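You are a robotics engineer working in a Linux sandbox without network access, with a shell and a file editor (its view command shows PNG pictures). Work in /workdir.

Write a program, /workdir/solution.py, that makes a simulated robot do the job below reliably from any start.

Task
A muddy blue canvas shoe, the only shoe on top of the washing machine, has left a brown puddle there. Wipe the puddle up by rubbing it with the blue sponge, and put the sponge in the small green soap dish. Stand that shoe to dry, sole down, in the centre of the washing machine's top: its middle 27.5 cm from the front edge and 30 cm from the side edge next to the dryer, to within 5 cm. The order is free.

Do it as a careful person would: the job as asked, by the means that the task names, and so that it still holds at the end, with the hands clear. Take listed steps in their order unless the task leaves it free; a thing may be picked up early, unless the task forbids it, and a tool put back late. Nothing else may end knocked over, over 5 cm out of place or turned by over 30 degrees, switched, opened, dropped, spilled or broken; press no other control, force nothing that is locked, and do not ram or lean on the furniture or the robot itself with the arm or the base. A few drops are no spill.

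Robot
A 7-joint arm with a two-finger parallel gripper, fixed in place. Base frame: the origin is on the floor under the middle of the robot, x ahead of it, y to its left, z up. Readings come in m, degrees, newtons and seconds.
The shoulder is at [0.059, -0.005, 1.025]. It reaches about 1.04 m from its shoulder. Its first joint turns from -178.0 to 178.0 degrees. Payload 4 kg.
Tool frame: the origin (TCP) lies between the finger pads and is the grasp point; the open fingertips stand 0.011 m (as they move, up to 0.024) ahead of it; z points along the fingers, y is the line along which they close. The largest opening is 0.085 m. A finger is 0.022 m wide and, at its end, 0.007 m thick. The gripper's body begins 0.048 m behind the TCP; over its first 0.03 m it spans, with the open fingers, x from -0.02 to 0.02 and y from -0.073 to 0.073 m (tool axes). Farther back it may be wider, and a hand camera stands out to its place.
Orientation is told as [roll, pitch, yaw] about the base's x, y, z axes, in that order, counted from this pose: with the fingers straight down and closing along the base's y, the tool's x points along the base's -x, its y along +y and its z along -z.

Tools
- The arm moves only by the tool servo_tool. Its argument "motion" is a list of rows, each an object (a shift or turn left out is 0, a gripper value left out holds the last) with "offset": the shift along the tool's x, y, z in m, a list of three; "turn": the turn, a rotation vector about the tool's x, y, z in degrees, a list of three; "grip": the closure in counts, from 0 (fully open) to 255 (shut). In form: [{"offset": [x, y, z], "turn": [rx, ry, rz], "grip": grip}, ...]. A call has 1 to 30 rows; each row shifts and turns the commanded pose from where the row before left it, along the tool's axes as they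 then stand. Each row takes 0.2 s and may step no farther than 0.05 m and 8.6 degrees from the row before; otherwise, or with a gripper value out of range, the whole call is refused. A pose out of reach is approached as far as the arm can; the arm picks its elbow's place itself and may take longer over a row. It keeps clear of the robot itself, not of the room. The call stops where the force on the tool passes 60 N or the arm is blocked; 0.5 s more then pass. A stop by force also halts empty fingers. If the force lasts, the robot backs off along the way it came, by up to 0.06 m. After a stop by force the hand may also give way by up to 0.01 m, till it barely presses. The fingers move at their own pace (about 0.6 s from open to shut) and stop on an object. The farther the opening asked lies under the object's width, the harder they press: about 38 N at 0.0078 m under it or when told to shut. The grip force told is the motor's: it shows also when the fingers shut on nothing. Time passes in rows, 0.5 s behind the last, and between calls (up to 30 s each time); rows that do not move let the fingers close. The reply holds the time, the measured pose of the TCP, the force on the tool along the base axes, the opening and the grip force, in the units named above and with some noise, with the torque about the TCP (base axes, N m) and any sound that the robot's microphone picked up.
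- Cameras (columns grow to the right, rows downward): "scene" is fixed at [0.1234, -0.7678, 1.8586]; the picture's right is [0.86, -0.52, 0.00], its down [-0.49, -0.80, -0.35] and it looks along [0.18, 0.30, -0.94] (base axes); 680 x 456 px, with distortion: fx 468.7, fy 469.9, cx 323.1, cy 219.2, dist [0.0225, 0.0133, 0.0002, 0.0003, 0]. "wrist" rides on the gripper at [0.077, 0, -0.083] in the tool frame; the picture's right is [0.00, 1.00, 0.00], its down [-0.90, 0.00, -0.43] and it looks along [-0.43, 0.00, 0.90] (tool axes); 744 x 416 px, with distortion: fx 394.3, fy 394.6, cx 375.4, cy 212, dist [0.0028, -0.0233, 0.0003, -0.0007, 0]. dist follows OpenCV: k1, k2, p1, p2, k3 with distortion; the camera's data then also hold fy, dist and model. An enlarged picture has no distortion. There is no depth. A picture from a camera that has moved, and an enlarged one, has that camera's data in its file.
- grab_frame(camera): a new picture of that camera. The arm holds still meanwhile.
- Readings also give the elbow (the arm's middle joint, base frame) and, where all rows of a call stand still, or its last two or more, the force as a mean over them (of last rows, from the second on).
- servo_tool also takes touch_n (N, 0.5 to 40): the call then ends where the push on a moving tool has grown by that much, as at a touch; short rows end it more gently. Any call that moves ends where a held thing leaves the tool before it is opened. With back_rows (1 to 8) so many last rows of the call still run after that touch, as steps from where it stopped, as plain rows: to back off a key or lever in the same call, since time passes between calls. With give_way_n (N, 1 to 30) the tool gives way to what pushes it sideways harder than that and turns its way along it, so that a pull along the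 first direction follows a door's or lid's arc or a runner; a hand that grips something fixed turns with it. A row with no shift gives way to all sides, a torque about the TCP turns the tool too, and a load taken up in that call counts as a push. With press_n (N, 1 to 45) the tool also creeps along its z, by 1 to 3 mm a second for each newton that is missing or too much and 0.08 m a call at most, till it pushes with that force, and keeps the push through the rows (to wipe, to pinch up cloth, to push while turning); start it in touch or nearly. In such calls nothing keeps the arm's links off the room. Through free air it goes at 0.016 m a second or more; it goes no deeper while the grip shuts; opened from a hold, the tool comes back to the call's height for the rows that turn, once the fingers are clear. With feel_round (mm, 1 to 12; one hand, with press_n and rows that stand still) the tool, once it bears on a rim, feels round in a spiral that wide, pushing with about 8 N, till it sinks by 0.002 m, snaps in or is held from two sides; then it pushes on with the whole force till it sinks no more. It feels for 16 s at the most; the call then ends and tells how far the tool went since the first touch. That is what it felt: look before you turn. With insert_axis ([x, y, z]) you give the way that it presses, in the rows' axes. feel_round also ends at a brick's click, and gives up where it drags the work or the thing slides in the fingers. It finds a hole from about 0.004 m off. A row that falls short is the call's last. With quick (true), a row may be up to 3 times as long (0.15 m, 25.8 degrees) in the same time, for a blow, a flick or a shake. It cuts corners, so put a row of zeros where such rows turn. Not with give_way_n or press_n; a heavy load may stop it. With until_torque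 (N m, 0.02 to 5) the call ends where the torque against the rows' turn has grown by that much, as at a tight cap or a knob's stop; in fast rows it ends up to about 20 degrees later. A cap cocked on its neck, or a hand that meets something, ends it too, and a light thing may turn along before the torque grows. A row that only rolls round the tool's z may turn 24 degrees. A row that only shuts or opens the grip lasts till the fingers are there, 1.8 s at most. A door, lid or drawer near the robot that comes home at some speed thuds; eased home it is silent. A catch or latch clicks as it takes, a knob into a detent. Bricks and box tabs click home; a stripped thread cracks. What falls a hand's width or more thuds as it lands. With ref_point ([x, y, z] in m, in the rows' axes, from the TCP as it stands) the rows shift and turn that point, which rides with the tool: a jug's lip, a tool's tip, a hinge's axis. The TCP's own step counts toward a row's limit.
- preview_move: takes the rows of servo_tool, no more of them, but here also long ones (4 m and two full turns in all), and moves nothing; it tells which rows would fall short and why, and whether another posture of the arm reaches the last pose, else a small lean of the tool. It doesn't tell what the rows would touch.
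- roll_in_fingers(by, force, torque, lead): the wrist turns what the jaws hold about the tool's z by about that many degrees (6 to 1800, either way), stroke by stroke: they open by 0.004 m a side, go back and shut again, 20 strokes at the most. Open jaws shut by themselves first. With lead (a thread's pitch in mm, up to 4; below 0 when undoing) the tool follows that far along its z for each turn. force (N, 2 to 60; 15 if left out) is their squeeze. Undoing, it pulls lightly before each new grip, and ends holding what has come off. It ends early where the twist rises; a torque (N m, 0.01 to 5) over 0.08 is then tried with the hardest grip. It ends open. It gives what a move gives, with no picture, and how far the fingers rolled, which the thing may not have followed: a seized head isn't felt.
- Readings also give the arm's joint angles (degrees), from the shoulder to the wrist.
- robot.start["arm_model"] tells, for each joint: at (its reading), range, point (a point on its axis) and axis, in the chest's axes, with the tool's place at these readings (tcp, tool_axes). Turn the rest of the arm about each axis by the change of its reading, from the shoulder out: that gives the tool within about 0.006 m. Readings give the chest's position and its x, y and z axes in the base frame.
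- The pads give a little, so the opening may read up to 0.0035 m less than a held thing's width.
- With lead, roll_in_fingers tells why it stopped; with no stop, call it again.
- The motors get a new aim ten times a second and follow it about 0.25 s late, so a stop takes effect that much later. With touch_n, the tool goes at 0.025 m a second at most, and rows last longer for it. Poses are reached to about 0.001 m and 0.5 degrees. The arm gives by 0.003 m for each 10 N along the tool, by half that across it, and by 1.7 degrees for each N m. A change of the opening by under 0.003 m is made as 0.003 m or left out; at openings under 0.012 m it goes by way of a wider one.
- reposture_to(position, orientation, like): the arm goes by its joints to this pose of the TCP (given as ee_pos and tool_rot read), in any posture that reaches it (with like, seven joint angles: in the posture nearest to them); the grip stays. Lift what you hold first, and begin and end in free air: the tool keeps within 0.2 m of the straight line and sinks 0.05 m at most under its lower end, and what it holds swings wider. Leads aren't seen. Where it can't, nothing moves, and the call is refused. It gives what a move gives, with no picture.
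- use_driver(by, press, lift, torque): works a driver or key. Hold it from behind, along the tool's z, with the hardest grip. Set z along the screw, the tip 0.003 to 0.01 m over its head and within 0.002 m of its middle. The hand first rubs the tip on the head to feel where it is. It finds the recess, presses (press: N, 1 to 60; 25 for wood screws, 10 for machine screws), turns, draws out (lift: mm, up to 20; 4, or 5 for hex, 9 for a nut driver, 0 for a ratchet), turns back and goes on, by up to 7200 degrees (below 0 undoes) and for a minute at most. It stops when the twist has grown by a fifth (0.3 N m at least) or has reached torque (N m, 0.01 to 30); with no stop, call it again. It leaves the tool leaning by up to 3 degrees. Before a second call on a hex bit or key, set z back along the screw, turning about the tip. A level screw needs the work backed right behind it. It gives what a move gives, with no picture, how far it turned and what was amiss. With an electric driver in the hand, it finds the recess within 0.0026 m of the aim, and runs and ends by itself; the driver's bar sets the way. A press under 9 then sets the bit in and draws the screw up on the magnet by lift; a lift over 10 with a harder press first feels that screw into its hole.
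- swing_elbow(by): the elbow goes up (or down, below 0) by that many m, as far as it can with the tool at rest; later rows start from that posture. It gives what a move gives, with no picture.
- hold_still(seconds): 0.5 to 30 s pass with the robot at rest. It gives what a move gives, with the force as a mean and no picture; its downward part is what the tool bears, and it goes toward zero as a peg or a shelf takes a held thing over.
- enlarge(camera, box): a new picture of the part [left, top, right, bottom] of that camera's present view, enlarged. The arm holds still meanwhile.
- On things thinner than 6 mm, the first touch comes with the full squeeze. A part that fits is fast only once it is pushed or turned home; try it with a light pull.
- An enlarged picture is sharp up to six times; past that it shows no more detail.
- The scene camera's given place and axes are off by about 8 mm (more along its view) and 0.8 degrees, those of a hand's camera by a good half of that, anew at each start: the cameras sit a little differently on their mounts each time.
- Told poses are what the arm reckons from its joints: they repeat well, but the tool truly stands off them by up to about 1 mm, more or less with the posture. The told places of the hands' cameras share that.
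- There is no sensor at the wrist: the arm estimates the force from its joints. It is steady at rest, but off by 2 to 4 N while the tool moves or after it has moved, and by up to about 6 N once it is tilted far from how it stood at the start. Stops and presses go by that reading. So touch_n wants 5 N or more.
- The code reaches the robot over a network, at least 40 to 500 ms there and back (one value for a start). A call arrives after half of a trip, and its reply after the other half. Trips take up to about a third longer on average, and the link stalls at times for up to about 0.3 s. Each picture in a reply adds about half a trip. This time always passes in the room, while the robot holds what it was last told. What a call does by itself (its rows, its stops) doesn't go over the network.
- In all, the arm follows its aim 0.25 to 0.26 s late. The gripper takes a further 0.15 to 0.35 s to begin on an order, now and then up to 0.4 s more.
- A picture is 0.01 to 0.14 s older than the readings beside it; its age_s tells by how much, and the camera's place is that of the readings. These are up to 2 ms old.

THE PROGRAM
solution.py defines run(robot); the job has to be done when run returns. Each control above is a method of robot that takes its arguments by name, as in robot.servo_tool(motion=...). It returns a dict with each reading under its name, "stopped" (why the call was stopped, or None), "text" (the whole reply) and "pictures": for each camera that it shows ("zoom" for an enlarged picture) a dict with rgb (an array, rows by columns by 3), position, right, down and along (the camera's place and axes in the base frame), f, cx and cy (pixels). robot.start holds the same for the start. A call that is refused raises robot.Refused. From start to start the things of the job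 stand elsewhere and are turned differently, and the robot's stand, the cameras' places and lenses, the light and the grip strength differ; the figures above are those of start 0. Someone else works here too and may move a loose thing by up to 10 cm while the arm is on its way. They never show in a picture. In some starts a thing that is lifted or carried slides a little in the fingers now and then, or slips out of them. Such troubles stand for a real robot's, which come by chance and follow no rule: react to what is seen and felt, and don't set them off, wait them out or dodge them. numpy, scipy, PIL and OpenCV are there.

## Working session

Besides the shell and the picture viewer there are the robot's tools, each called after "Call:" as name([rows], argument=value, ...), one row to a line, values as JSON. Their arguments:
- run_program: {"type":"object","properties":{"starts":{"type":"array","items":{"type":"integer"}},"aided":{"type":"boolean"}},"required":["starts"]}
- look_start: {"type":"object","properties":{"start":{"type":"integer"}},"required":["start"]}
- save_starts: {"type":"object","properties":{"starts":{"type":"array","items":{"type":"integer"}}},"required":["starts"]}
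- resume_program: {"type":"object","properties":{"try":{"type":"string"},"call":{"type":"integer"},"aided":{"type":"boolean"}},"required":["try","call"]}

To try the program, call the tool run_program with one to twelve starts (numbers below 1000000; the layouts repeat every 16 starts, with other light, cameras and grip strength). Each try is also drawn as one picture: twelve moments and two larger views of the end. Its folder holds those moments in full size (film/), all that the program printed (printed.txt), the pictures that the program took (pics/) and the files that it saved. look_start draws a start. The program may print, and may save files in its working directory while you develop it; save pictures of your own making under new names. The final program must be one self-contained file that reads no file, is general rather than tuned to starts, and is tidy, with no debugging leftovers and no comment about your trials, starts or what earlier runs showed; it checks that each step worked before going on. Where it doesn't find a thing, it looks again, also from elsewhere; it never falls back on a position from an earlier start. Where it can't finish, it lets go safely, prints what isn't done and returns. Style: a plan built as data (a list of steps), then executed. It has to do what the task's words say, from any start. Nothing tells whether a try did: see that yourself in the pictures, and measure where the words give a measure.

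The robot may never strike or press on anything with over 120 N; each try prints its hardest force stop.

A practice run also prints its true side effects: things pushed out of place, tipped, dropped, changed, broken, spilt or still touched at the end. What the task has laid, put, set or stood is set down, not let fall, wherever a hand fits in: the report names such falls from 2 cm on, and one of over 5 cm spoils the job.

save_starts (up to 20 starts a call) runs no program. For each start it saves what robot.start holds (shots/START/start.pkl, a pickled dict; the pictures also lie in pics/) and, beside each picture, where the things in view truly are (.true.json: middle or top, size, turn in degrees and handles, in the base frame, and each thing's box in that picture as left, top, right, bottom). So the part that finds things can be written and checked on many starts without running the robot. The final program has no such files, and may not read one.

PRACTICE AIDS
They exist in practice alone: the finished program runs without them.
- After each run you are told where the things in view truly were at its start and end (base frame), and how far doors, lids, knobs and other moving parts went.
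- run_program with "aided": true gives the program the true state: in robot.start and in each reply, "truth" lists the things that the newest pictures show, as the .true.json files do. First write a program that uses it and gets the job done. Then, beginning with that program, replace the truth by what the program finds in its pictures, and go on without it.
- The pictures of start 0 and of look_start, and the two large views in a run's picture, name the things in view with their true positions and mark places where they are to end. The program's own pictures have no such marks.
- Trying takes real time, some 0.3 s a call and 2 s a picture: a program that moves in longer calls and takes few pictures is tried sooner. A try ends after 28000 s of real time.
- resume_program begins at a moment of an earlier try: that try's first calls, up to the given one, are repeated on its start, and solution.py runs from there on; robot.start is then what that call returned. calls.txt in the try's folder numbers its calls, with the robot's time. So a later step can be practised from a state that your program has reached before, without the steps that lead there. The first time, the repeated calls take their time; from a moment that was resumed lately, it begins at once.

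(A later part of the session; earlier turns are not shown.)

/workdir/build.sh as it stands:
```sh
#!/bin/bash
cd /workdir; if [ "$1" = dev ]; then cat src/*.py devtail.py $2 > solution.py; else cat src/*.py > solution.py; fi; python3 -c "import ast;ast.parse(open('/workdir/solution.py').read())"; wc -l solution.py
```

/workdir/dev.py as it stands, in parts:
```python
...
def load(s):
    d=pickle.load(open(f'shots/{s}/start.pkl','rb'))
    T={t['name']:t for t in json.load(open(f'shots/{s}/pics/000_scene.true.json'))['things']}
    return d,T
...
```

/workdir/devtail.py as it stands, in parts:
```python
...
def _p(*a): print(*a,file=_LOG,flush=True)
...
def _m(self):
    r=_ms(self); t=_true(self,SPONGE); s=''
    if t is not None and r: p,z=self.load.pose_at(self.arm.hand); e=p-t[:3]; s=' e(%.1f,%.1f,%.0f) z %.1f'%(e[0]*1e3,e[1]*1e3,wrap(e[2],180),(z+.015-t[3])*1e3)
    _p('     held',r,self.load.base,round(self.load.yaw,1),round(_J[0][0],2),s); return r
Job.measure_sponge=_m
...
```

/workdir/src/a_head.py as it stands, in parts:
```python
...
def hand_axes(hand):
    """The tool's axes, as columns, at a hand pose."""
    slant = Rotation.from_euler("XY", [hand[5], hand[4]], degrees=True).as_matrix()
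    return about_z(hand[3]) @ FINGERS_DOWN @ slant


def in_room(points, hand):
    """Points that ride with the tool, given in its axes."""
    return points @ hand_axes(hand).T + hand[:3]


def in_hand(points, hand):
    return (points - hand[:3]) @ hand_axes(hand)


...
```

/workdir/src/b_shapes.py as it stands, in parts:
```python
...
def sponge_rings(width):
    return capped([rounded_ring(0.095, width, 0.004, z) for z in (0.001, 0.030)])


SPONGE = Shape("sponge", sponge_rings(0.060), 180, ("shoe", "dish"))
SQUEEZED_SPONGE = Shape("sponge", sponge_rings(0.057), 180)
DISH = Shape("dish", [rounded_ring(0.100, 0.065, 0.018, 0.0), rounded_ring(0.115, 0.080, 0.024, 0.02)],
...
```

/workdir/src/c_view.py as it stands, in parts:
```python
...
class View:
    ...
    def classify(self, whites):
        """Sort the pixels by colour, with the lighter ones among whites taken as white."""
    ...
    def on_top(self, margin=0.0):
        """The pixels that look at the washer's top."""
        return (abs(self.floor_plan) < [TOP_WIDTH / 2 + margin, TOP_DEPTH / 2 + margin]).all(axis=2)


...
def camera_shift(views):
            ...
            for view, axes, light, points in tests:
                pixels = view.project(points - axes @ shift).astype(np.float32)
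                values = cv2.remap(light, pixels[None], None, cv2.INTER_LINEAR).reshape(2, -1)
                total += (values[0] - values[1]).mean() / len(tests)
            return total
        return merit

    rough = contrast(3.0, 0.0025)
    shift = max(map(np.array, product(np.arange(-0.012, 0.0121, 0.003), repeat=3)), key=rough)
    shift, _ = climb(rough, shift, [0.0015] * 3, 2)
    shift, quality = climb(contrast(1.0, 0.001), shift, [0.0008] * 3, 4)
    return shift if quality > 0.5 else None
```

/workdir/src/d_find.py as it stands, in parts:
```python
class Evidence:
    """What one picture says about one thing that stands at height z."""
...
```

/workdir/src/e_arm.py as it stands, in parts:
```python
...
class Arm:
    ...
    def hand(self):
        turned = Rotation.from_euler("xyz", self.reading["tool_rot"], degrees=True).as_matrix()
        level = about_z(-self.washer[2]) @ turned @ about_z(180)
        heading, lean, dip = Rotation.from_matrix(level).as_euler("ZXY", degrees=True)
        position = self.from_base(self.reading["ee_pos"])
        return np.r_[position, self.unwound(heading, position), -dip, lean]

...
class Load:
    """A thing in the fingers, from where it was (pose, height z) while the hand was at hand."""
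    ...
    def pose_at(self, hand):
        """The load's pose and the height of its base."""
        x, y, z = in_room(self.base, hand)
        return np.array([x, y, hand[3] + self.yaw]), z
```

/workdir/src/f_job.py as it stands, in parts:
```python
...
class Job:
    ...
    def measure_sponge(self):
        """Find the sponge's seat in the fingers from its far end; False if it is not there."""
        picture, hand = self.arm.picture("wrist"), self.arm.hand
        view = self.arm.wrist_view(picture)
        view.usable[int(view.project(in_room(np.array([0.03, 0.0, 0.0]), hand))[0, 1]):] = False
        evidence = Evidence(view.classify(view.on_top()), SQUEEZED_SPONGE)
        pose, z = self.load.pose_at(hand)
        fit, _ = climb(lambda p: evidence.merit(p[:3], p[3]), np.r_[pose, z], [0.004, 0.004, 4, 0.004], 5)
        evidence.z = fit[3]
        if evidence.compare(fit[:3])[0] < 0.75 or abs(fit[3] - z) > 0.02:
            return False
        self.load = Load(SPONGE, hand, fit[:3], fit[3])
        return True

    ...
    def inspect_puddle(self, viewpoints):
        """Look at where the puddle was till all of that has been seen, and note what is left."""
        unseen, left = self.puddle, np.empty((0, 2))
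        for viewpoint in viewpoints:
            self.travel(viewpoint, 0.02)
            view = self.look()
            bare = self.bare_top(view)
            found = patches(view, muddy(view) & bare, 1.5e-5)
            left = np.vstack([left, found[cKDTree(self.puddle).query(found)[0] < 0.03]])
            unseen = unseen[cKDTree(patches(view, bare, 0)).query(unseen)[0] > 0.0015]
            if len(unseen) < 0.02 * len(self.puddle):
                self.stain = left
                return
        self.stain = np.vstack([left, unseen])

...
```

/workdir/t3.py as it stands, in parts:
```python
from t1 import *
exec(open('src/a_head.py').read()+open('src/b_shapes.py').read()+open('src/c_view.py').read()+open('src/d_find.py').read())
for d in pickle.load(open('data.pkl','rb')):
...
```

Call:
run_program(starts=[113,114,117,119,123,125], aided=true)

```text
start 113: the program ran to its end; ended at 133 s after 77 calls; force stops 0; side effects: none; picture: runs/012_start113/film.png
truly, at the start (base frame, m): blue sponge middle [0.262, -0.643, 0.865]; soap dish middle [0.51, -0.426, 0.86], turned -173.0 degrees; canvas shoe middle [0.127, -0.665, 0.897], turned 135.0 degrees; washer top top [0.35, -0.59, 0.85], turned -135.0 degrees; washer power button middle [0.045, -0.498, 0.76], slid to -0.0 (shut 0.0, open 0.002); washer program dial middle [0.149, -0.382, 0.776], turned to -0.0 degrees (shut 0.0, open 315.0); washer start button middle [-0.029, -0.572, 0.76], slid to -0.0 (shut 0.0, open 0.002)
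truly, at the end (base frame, m): blue sponge middle [0.508, -0.428, 0.869]; soap dish middle [0.51, -0.428, 0.86], turned -172.0 degrees; canvas shoe middle [0.352, -0.588, 0.897], turned 134.0 degrees; washer program dial middle [0.149, -0.382, 0.776], turned to -0.0 degrees (shut 0.0, open 315.0); washer soap drawer middle [0.341, -0.319, 0.77], slid to 0.0 (shut 0.0, open 0.2); stain remover middle [0.436, -0.685, 1.385], turned -135.0 degrees; stain remover middle [0.491, -0.628, 1.385], turned -134.0 degrees
truly, parts that move: washer power button slides from 0 (shut) to 2 (open) mm: -0 at the start, -0 to -0 on the way, -0 at the end; washer program dial turns from 0 (shut) to 315 (open) degrees: -0 at the start, -0 to -0 on the way, -0 at the end; washer start button slides from 0 (shut) to 2 (open) mm: -0 at the start, -0 to -0 on the way, -0 at the end; washer soap drawer slides from 0 (shut) to 200 (open) mm: 0 at the start, 0 to 0 on the way, 0 at the end; dryer water tank slides from 0 (shut) to 200 (open) mm: 0 at the start, 0 to 0 on the way, 0 at the end
done

start 114: the program ran to its end; ended at 140 s after 77 calls; force stops 0; side effects: none; picture: runs/012_start114/film.png
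truly, at the start (base frame, m): blue sponge middle [0.262, -0.643, 0.865]; soap dish middle [0.511, -0.541, 0.86], turned 29.0 degrees; canvas shoe middle [0.11, -0.674, 0.897], turned 152.0 degrees; washer top top [0.35, -0.59, 0.85], turned -135.0 degrees; washer program dial middle [0.149, -0.382, 0.776], turned to -0.0 degrees (shut 0.0, open 315.0); washer soap drawer middle [0.341, -0.319, 0.77], slid to 0.0 (shut 0.0, open 0.2); stain remover middle [0.491, -0.628, 1.385], turned -134.0 degrees
truly, at the end (base frame, m): blue sponge middle [0.508, -0.539, 0.869]; soap dish middle [0.509, -0.538, 0.86], turned 28.0 degrees; canvas shoe middle [0.349, -0.592, 0.897], turned 146.0 degrees; washer program dial middle [0.149, -0.382, 0.776], turned to -0.0 degrees (shut 0.0, open 315.0); washer soap drawer middle [0.341, -0.319, 0.77], slid to 0.0 (shut 0.0, open 0.2); stain remover middle [0.436, -0.685, 1.385], turned -135.0 degrees; stain remover middle [0.491, -0.628, 1.385], turned -134.0 degrees; spray starch middle [0.388, -0.744, 1.393], turned -131.0 degrees; laundry pod middle [0.351, -0.807, 0.862], turned -47.0 degrees
truly, parts that move: washer program dial turns from 0 (shut) to 315 (open) degrees: -0 at the start, -0 to -0 on the way, -0 at the end; washer soap drawer slides from 0 (shut) to 200 (open) mm: 0 at the start, 0 to 0 on the way, 0 at the end; dryer water tank slides from 0 (shut) to 200 (open) mm: 0 at the start, 0 to 0 on the way, 0 at the end
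done

start 117: the program ran to its end; ended at 142 s after 69 calls; force stops 0; side effects: none; picture: runs/012_start117/film.png
truly, at the start (base frame, m): blue sponge middle [0.191, -0.643, 0.865]; soap dish middle [0.324, -0.508, 0.86], turned -8.0 degrees; canvas shoe middle [0.057, -0.665, 0.897], turned 135.0 degrees; washer top top [0.28, -0.59, 0.85], turned -135.0 degrees; washer program dial middle [0.078, -0.382, 0.776], turned to -0.0 degrees (shut 0.0, open 315.0); washer power button middle [-0.025, -0.498, 0.76], slid to -0.0 (shut 0.0, open 0.002); washer start button middle [-0.1, -0.572, 0.76], slid to -0.0 (shut 0.0, open 0.002)
truly, at the end (base frame, m): blue sponge middle [0.321, -0.509, 0.869]; soap dish middle [0.323, -0.508, 0.86], turned -8.0 degrees; canvas shoe middle [0.275, -0.605, 0.897], turned 153.0 degrees; washer program dial middle [0.078, -0.382, 0.776], turned to -0.0 degrees (shut 0.0, open 315.0); washer soap drawer middle [0.271, -0.319, 0.77], slid to 0.0 (shut 0.0, open 0.2); stain remover middle [0.366, -0.685, 1.385], turned -135.0 degrees; spray starch middle [0.317, -0.744, 1.393], turned -131.0 degrees; laundry pod middle [0.28, -0.807, 0.862], turned -47.0 degrees
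truly, parts that move: washer program dial turns from 0 (shut) to 315 (open) degrees: -0 at the start, -0 to -0 on the way, -0 at the end; washer power button slides from 0 (shut) to 2 (open) mm: -0 at the start, -0 to -0 on the way, -0 at the end; washer start button slides from 0 (shut) to 2 (open) mm: -0 at the start, -0 to -0 on the way, -0 at the end; washer soap drawer slides from 0 (shut) to 200 (open) mm: 0 at the start, 0 to 0 on the way, 0 at the end; dryer water tank slides from 0 (shut) to 200 (open) mm: 0 at the start, 0 to 0 on the way, 0 at the end
done

start 119: the program ran to its end; ended at 130 s after 69 calls; force stops 0; side effects: none; picture: runs/012_start119/film.png
truly, at the start (base frame, m): blue sponge middle [0.227, -0.679, 0.865]; soap dish middle [0.54, -0.54, 0.86], turned 119.0 degrees; canvas shoe middle [0.128, -0.737, 0.897], turned -54.0 degrees; washer top top [0.315, -0.626, 0.85], turned -135.0 degrees; washer soap drawer middle [0.306, -0.355, 0.77], slid to 0.0 (shut 0.0, open 0.2); washer program dial middle [0.114, -0.418, 0.776], turned to -0.0 degrees (shut 0.0, open 315.0)
truly, at the end (base frame, m): blue sponge middle [0.539, -0.539, 0.869]; soap dish middle [0.54, -0.54, 0.86], turned 119.0 degrees; canvas shoe middle [0.311, -0.628, 0.897], turned -54.0 degrees; washer program dial middle [0.114, -0.418, 0.776], turned to -0.0 degrees (shut 0.0, open 315.0); washer soap drawer middle [0.306, -0.355, 0.77], slid to 0.0 (shut 0.0, open 0.2); stain remover middle [0.401, -0.72, 1.385], turned -135.0 degrees; stain remover middle [0.456, -0.663, 1.385], turned -134.0 degrees
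truly, parts that move: washer soap drawer slides from 0 (shut) to 200 (open) mm: 0 at the start, 0 to 0 on the way, 0 at the end; washer program dial turns from 0 (shut) to 315 (open) degrees: -0 at the start, -0 to -0 on the way, -0 at the end; dryer water tank slides from 0 (shut) to 200 (open) mm: 0 at the start, 0 to 0 on the way, 0 at the end
done

start 123: the program ran to its end; ended at 126 s after 69 calls; force stops 0; side effects: none; picture: runs/012_start123/film.png
truly, at the start (base frame, m): blue sponge middle [0.226, -0.679, 0.865]; soap dish middle [0.327, -0.537, 0.86], turned 71.0 degrees; canvas shoe middle [0.076, -0.713, 0.897], turned 123.0 degrees; washer top top [0.315, -0.626, 0.85], turned -135.0 degrees; washer program dial middle [0.114, -0.418, 0.776], turned to -0.0 degrees (shut 0.0, open 315.0); washer power button middle [0.01, -0.533, 0.76], slid to -0.0 (shut 0.0, open 0.002)
truly, at the end (base frame, m): blue sponge middle [0.327, -0.535, 0.869]; soap dish middle [0.327, -0.536, 0.86], turned 71.0 degrees; canvas shoe middle [0.303, -0.638, 0.897], turned 171.0 degrees; washer program dial middle [0.114, -0.418, 0.776], turned to -0.0 degrees (shut 0.0, open 315.0); washer soap drawer middle [0.306, -0.355, 0.77], slid to 0.0 (shut 0.0, open 0.2)
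truly, parts that move: washer program dial turns from 0 (shut) to 315 (open) degrees: -0 at the start, -0 to -0 on the way, -0 at the end; washer power button slides from 0 (shut) to 2 (open) mm: -0 at the start, -0 to -0 on the way, -0 at the end; washer soap drawer slides from 0 (shut) to 200 (open) mm: 0 at the start, 0 to 0 on the way, 0 at the end; washer start button slides from 0 (shut) to 2 (open) mm: -0 at the start, -0 to -0 on the way, -0 at the end
done

start 125: the program ran to its end; ended at 130 s after 68 calls; force stops 0; side effects: none; picture: runs/012_start125/film.png
truly, at the start (base frame, m): blue sponge middle [0.227, -0.679, 0.865]; soap dish middle [0.326, -0.37, 0.86], turned -29.0 degrees; canvas shoe middle [0.12, -0.706, 0.897], turned 134.0 degrees; washer top top [0.315, -0.626, 0.85], turned -135.0 degrees; washer program dial middle [0.114, -0.418, 0.776], turned to -0.0 degrees (shut 0.0, open 315.0); washer power button middle [0.01, -0.533, 0.76], slid to -0.0 (shut 0.0, open 0.002); washer start button middle [-0.064, -0.607, 0.76], slid to -0.0 (shut 0.0, open 0.002)
truly, at the end (base frame, m): blue sponge middle [0.326, -0.368, 0.869]; soap dish middle [0.326, -0.37, 0.86], turned -29.0 degrees; canvas shoe middle [0.317, -0.623, 0.897], turned 131.0 degrees; washer program dial middle [0.114, -0.418, 0.776], turned to -0.0 degrees (shut 0.0, open 315.0); washer soap drawer middle [0.306, -0.355, 0.77], slid to 0.0 (shut 0.0, open 0.2); stain remover middle [0.401, -0.72, 1.385], turned -135.0 degrees
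truly, parts that move: washer program dial turns from 0 (shut) to 315 (open) degrees: -0 at the start, -0 to -0 on the way, -0 at the end; washer power button slides from 0 (shut) to 2 (open) mm: -0 at the start, -0 to -0 on the way, -0 at the end; washer start button slides from 0 (shut) to 2 (open) mm: -0 at the start, -0 to -0 on the way, -0 at the end; washer soap drawer slides from 0 (shut) to 200 (open) mm: 0 at the start, 0 to 0 on the way, 0 at the end; dryer water tank slides from 0 (shut) to 200 (open) mm: 0 at the start, 0 to 0 on the way, 0 at the end
done
```

```bash
cd /workdir; for d in runs/012_*; do echo "#### $d"; grep -E "==|top |calib|stain|held|OUT|stopped|sound" $d/log.txt | cut -c1-200; done | head -190
```

```text
#### runs/012_start113
== find the washer's top
       top (array([   0.3472,   -0.5843, -137.117 ]), np.float32(1.7721789))
       top (array([   0.3492,   -0.5864, -136.617 ]), np.float32(2.2016997))
       calib (array([ 0.0008, -0.0013, -0.0121]), np.float32(0.71108115))
       top (array([   0.3471,   -0.5928, -134.617 ]), np.float32(1.4440949))
== find the puddle
== pick up the sponge
     held True [-0.0064 -0.0002  0.0399] -1.8 0.96  e(-0.3,2.4,-0) z 1.2
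== wipe up the puddle
     held True [-0.0059 -0.0003  0.0385] -1.1 0.96  e(0.2,1.6,1) z 3.3
     held True [-0.0056 -0.0005  0.0383] -2.1 0.96  e(-0.3,2.7,-1) z 2.7
   stain 0 of 1203
== put the sponge in the soap dish
     held True [-0.0063 -0.0004  0.0402] -2.1 0.96  e(-0.7,1.6,-0) z 1.6
     held True [-0.0059 -0.0003  0.0393] -2.1 0.96  e(-1.4,0.8,-0) z 2.6
== stand the shoe in the centre
       cmp shoe 0.01 1.56 OUT
67   move 7  t 119.1 [-0.001  0.012  0.062 91.117 19.8    0.   ] F [-1.4, 0.3, -0.3] w 0.0351 31.7 q [-64, 43, 7, 72, -17, 48, 34] stopped in row 7: the force on the tool changed by as much as was ask
== draw back and look the work over
   stain 0 of 1203
== let go
#### runs/012_start114
== find the washer's top
       top (array([   0.3504,   -0.6088, -138.6459]), np.float32(1.1449736))
       top (array([   0.3442,   -0.6023, -136.1459]), np.float32(1.6365969))
       calib (array([-0.0026,  0.0014, -0.0017]), np.float32(0.7557473))
       top (array([   0.3463,   -0.5959, -135.1459]), np.float32(1.3439239))
== find the puddle
== pick up the sponge
     held True [-0.0062  0.0001  0.0389] -1.4 0.96  e(-0.4,2.3,-1) z 3.0
== wipe up the puddle
     held True [-0.0056  0.0001  0.0388] -1.6 0.96  e(-0.6,2.4,-1) z 2.3
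     held True [-0.0063  0.0002  0.0407] -0.6 0.96  e(-0.3,2.8,-0) z 0.9
   stain 0 of 1203
== put the sponge in the soap dish
     held True [-0.0065  0.0001  0.0411] -0.6 0.96  e(-1.0,2.0,-0) z 0.6
     held True [-0.0054  0.0057  0.0395] 2.6 0.95  e(-0.7,9.6,3) z 3.4
== stand the shoe in the centre
       cmp shoe 0.01 1.52 OUT
64   move 1 255 t 117.1 [  0.139  -0.087   0.059 103.87   20.003  -1.034] F [0.1, 0.7, 4.5] w 0.0348 34.7 q [-85, 43, 2, 71, -21, 55, 66] stopped in row 1: the held thing left the tool; the commanded 
== draw back and look the work over
   stain 0 of 1203
== let go
#### runs/012_start117
== find the washer's top
       top (array([   0.2706,   -0.5868, -135.5449]), np.float32(1.5657544))
       top (array([   0.2663,   -0.5909, -136.0449]), np.float32(2.1434126))
       calib (array([-0.0002,  0.0008, -0.0073]), np.float32(0.6697185))
       top (array([   0.2767,   -0.5975, -136.0449]), np.float32(1.4486784))
== find the puddle
== pick up the sponge
     held True [-0.0085  0.0002  0.0429] -0.4 0.96  e(0.3,2.3,-1) z -1.9
== wipe up the puddle
     held True [-0.0069  0.0003  0.04  ] -0.4 0.96  e(0.9,2.1,-1) z 1.5
     held True [-0.0076  0.0006  0.0413] -0.4 0.96  e(0.7,2.1,-1) z -1.2
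   stain 0 of 1202
== put the sponge in the soap dish
     held True [-0.009   0.0003  0.0446] -0.4 0.95  e(1.5,2.1,89) z -3.1
     held True [-0.0091  0.      0.0445] 0.1 0.96  e(-1.1,2.2,-0) z -3.2
== stand the shoe in the centre
== draw back and look the work over
   stain 0 of 1202
== let go
#### runs/012_start119
== find the washer's top
       top (array([   0.3077,   -0.6131, -134.6586]), np.float32(1.8103831))
       top (array([   0.3034,   -0.6173, -135.1586]), np.float32(2.1250768))
       calib (array([ 0.0001, -0.0014, -0.0022]), np.float32(0.6525019))
       top (array([   0.314 ,   -0.6279, -135.1586]), np.float32(1.5053476))
== find the puddle
== pick up the sponge
     held True [-0.0073 -0.0007  0.0396] -1.3 0.96  e(-0.7,1.5,-1) z 1.3
== wipe up the puddle
     held True [-0.0069 -0.0007  0.0392] -1.1 0.96  e(-0.4,1.9,-1) z 1.1
     held True [-0.007  -0.0008  0.0397] -1.1 0.96  e(-1.0,2.4,-0) z 1.8
   stain 0 of 1166
== put the sponge in the soap dish
     held True [-0.0077 -0.0006  0.0419] -1.1 0.96  e(0.0,2.1,90) z -0.4
     held True [-0.0074 -0.0007  0.0409] -1.1 0.96  e(0.1,2.0,89) z -0.2
== stand the shoe in the centre
== draw back and look the work over
   stain 0 of 1166
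== let go
#### runs/012_start123
== find the washer's top
       top (array([   0.3081,   -0.6534, -137.3382]), np.float32(1.424098))
       top (array([   0.3102,   -0.6512, -135.3382]), np.float32(1.8708977))
       calib (array([-0.0018,  0.0025,  0.0041]), np.float32(0.69953644))
       top (array([   0.3082,   -0.6321, -135.3382]), np.float32(1.3575492))
== find the puddle
== pick up the sponge
     held True [-0.006   0.      0.0404] 0.2 0.96  e(-0.2,1.7,-1) z 1.0
== wipe up the puddle
     held True [-0.0056  0.0002  0.0392] 0.2 0.96  e(0.6,2.1,-1) z 1.9
     held True [-0.0051  0.0001  0.0386] 0.7 0.96  e(0.2,2.4,-0) z 2.9
   stain 0 of 1210
== put the sponge in the soap dish
     held True [-0.0058  0.0002  0.0399] 0.2 0.96  e(0.9,2.2,90) z 0.6
     held True [-0.0051  0.0002  0.038 ] 0.5 0.96  e(1.6,1.1,90) z 2.5
== stand the shoe in the centre
59   move 7  t 112.5 [  0.007   0.014   0.068 128.272  19.9     0.094] F [1.1, -0.2, 0.2] w 0.0347 18.8 q [-78, 55, -2, 46, -18, 73, 74] stopped in row 6: the force on the tool changed by as much as w
== draw back and look the work over
   stain 0 of 1210
== let go
#### runs/012_start125
== find the washer's top
       top (array([   0.336 ,   -0.6399, -133.7415]), np.float32(1.3119309))
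       top (array([   0.336 ,   -0.6399, -134.2415]), np.float32(1.705373))
       calib (array([-0.0055,  0.0003,  0.0058]), np.float32(0.7217229))
       top (array([   0.3127,   -0.625 , -135.2415]), np.float32(1.6395174))
== find the puddle
== pick up the sponge
     held True [-0.0062  0.0013  0.0411] 0.1 0.97  e(0.1,1.8,0) z 0.6
== wipe up the puddle
     held True [-0.006   0.0014  0.0399] -0.9 0.97  e(-0.4,1.4,-1) z 2.1
     held True [-0.0057  0.001   0.0392] -0.9 0.97  e(-0.1,1.7,-1) z 2.8
   stain 0 of 1197
== put the sponge in the soap dish
     held True [-0.0066  0.001   0.0415] -0.9 0.97  e(-0.9,1.3,-0) z 0.2
     held True [-0.0065  0.0013  0.0413] -0.9 0.97  e(-0.6,0.6,-1) z 0.3
== stand the shoe in the centre
58   move 7  t 114.5 [-0.     0.012  0.061 88.773 19.9   -0.188] F [-0.6, 0.3, -1.9] w 0.0368 20.5 q [-72, 45, -1, 68, -9, 50, 30] stopped in row 7: the force on the tool changed by as much as was ask
== draw back and look the work over
   stain 0 of 1197
== let go
```

View /workdir/runs/012_start123/film.png

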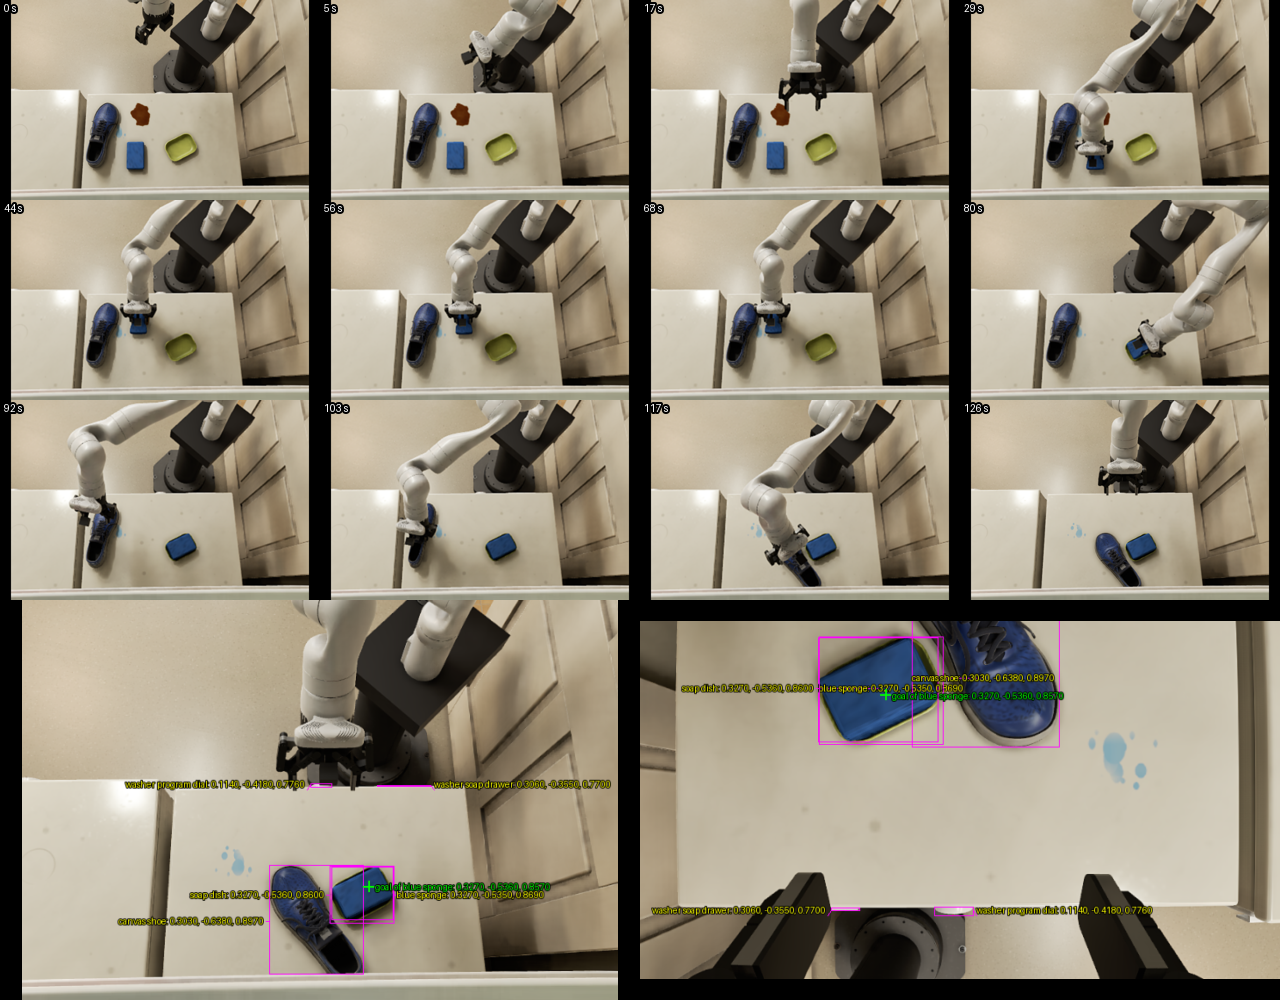

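```bash
cd /workdir && sed -n '/put the sponge/,/stand the shoe/p' runs/012_start114/log.txt | cut -c1-220; grep -n "" runs/012_start114/calls.txt | sed -n 40,52p | cut -c1-150; ls runs/012_start114/pics | grep png | tr '\n' ' '
```

```text
== put the sponge in the soap dish
39   move 25  t 77.5 [ -0.031   0.075   0.079 110.215  20.1     0.188] F [-1.1, 0.2, -0.2] w 0.044 4.6 q [-64, 52, 5, 50, -19, 64, 48]  
40   pic wrist
     held True [-0.0065  0.0001  0.0411] -0.6 0.96  e(-1.0,2.0,-0) z 0.6
41   pic wrist
     look  dish [ -0.157   0.08  164.977] e(-1,3,1) shoe [  0.223  -0.112 285.77 ] e(1,-1,-1)
42   move 26  t 84.3 [ -0.152   0.068   0.082 165.232  20.017 -15.079] F [-0.1, -0.5, 0.8] w 0.044 3.5 q [-64, 48, -12, 60, -13, 58, 96]  
43   pic wrist
     held True [-0.0054  0.0057  0.0395] 2.6 0.95  e(-0.7,9.6,3) z 3.4
44   pic wrist
     look  dish [ -0.157   0.08  164.977] e(-1,3,1) shoe [  0.223  -0.112 285.77 ] e(1,-1,-1)
45   move 4  t 86.7 [ -0.152   0.065   0.073 162.571  19.812  -9.986] F [-0.2, -0.7, 1.1] w 0.044 4.1 q [-63, 51, -10, 54, -13, 64, 91]  
46   move 7  t 88.7 [ -0.152   0.066   0.047 162.571  19.812  -9.986] F [1.9, -0.5, 1.6] w 0.044 4.2 q [-63, 52, -10, 56, -13, 61, 92]  
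47   move 1 51 t 90.2 [ -0.152   0.066   0.047 162.571  19.812  -9.986] F [1.8, -0.4, 1.4] w 0.0683 0.1 q [-63, 52, -10, 56, -13, 61, 92]  
48   move 10  t 92.9 [ -0.13    0.045   0.147 162.571  19.812  -9.986] F [0.8, -0.3, 1.3] w 0.0683 0.0 q [-65, 46, -10, 50, -12, 73, 91]  
49   pic wrist
     look  sponge [ -0.159   0.074 160.456] e(-4,1,-0) dish [ -0.159   0.075 163.12 ] e(-3,1,-0) shoe [  0.223  -0.112 285.77 ] e(1,-1,-1)
   cpu 0.9
== stand the shoe in the centre
40:40 77.7 s grab_frame
41:41 78.0 s grab_frame
42:42 84.3 s servo_tool
43:43 84.5 s grab_frame
44:44 84.9 s grab_frame
45:45 86.7 s servo_tool
46:46 88.7 s servo_tool
47:47 90.2 s servo_tool
48:48 92.9 s servo_tool
49:49 93.1 s grab_frame
50:50 97.4 s servo_tool
51:51 98.7 s servo_tool
52:52 98.9 s grab_frame
000_scene.png 000_wrist.png 001_scene.png 008_wrist.png 011_wrist.png 013_wrist.png 016_wrist.png 019_wrist.png 022_wrist.png 024_wrist.png 028_wrist.png 030_wrist.png 031_wrist.png 044_wrist.png 046_wrist.png 049_wrist.png 052_wrist.png 053_wrist.png 056_wrist.png 057_wrist.png 063_wrist.png 067_wrist.png 069_wrist.png 072_wrist.png 075_wrist.png 078_wrist.png 080_wrist.png 089_wrist.png 093_wrist.png 095_wrist.png 097_wrist.png 
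```

```bash
cd /workdir && cat > ed.py <<'EOF'
def sub(f,a,b):
    f='/workdir/'+f; s=open(f).read(); assert s.count(a)==1,(f,s.count(a),a); open(f,'w').write(s.replace(a,b))
EOF
python3 - <<'EOF'
from ed import sub
sub('src/f_job.py','''        evidence = Evidence(view.classify(view.on_top()), SQUEEZED_SPONGE)
        pose, z = self.load.pose_at(hand)
''','''        evidence = Evidence(view.classify(view.on_top()), SQUEEZED_SPONGE)
        # The fit is made as if the hand held the sponge level.
        level = np.r_[hand[:4], self.load.tilt, 0.0]
        view.origin = in_room(in_hand(view.origin, hand), level)
        view.axes = view.axes @ hand_axes(hand) @ hand_axes(level).T
        pose, z = self.load.pose_at(level)
''')
sub('src/f_job.py','self.load = Load(SPONGE, hand, fit[:3], fit[3])','self.load = Load(SPONGE, level, fit[:3], fit[3])')
sub('src/c_view.py','''    shift = max(map(np.array, product(np.arange(-0.012, 0.0121, 0.003), repeat=3)), key=rough)
''','''    grid = np.arange(-0.012, 0.0121, 0.003)
    shift = max(map(np.array, product(grid, grid, 1.5 * grid)), key=rough)
''')
sub('src/b_shapes.py','sponge_rings(0.057)','sponge_rings(0.0575)')
sub('devtail.py',"_p('     held',r,self.load.base,","_p('     held',r,self.load.base,")
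EOF
./build.sh dev; python3 mont.py 2 runs/012_start11{3,4,7,9}/mud1.png runs/012_start12{3,5}/mud1.png; python3 - <<'EOF'
import cv2,glob,numpy as np
ims=[cv2.resize(cv2.imread(f),None,fx=.5,fy=.5,interpolation=cv2.INTER_AREA) for f in sorted(glob.glob('/workdir/runs/012_*/mud*.png'))]
print(len(ims))
cv2.imwrite('/workdir/pics/m.png',np.vstack([np.hstack(ims[i:i+2]) for i in range(0,len(ims)//2*2,2)]))
EOF
```

```text
1309 solution.py
14
```

View /workdir/pics/m.png

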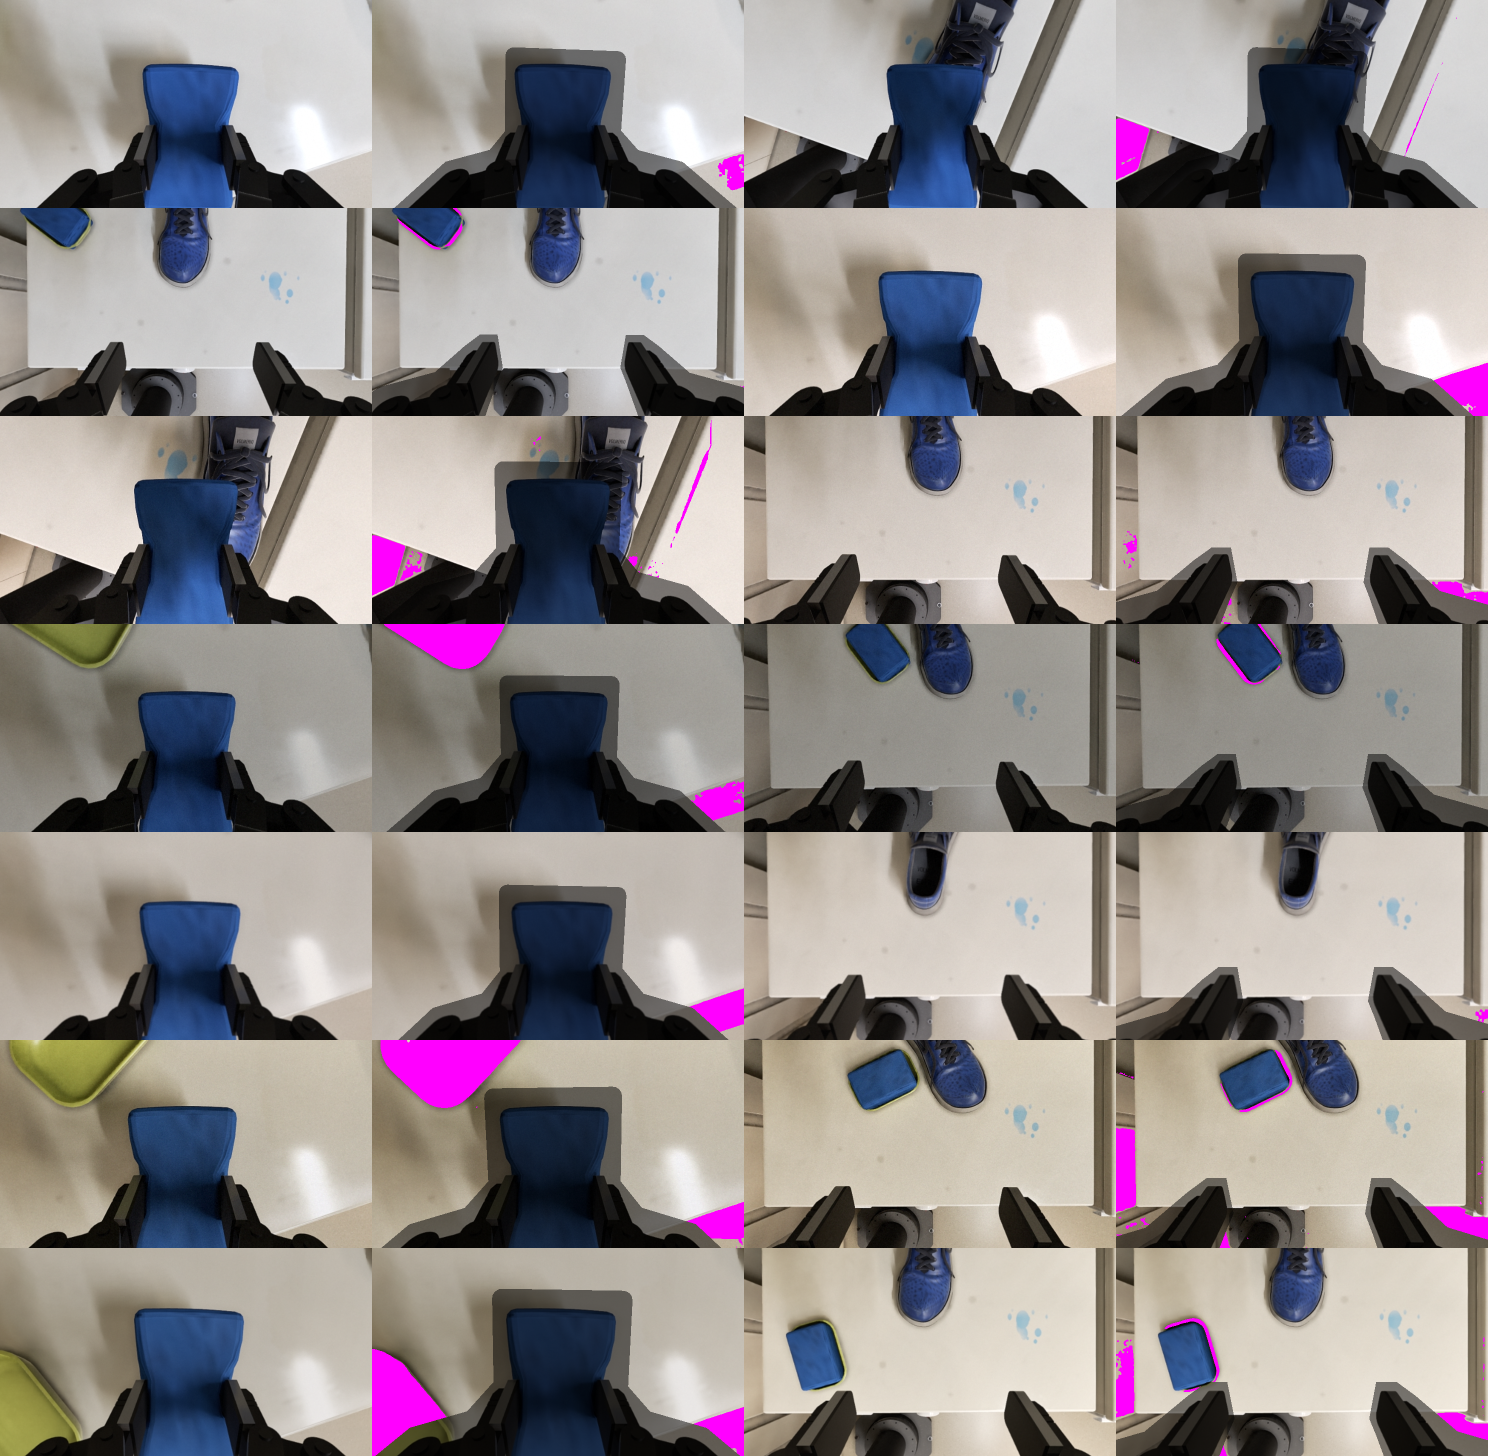

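```bash
cd /workdir && python3 - <<'EOF'
from ed import sub
sub('src/f_job.py','''"""Look at where the puddle was till all of that has been seen, and note what is left."""''','''"""Look at where the puddle was, from elsewhere if much is hidden, and note what is left."""''')
sub('src/f_job.py','if len(unseen) < 0.02 * len(self.puddle):','if len(unseen) < 0.25 * len(self.puddle):')
EOF
./build.sh dev
cat > summ.sh <<'EOF'
#!/bin/bash
# short digest of the dev logs of one run
for d in runs/$1_*; do echo "#### $d  $(grep -c . $d/calls.txt) calls: $(grep '^== ' $d/log.txt | grep -v TROUBLE | awk '{printf "%s-%s ", $2,$4}')"; grep -E "TROUBLE|OUT|held False|left the tool|sound|thud|blocked|passed|short" $d/log.txt | cut -c1-250; grep -E "stain" $d/log.txt | tr '\n' ' '; grep calib $d/log.txt | cut -c14-90; done
EOF
chmod +x summ.sh
```

```text
1309 solution.py
```

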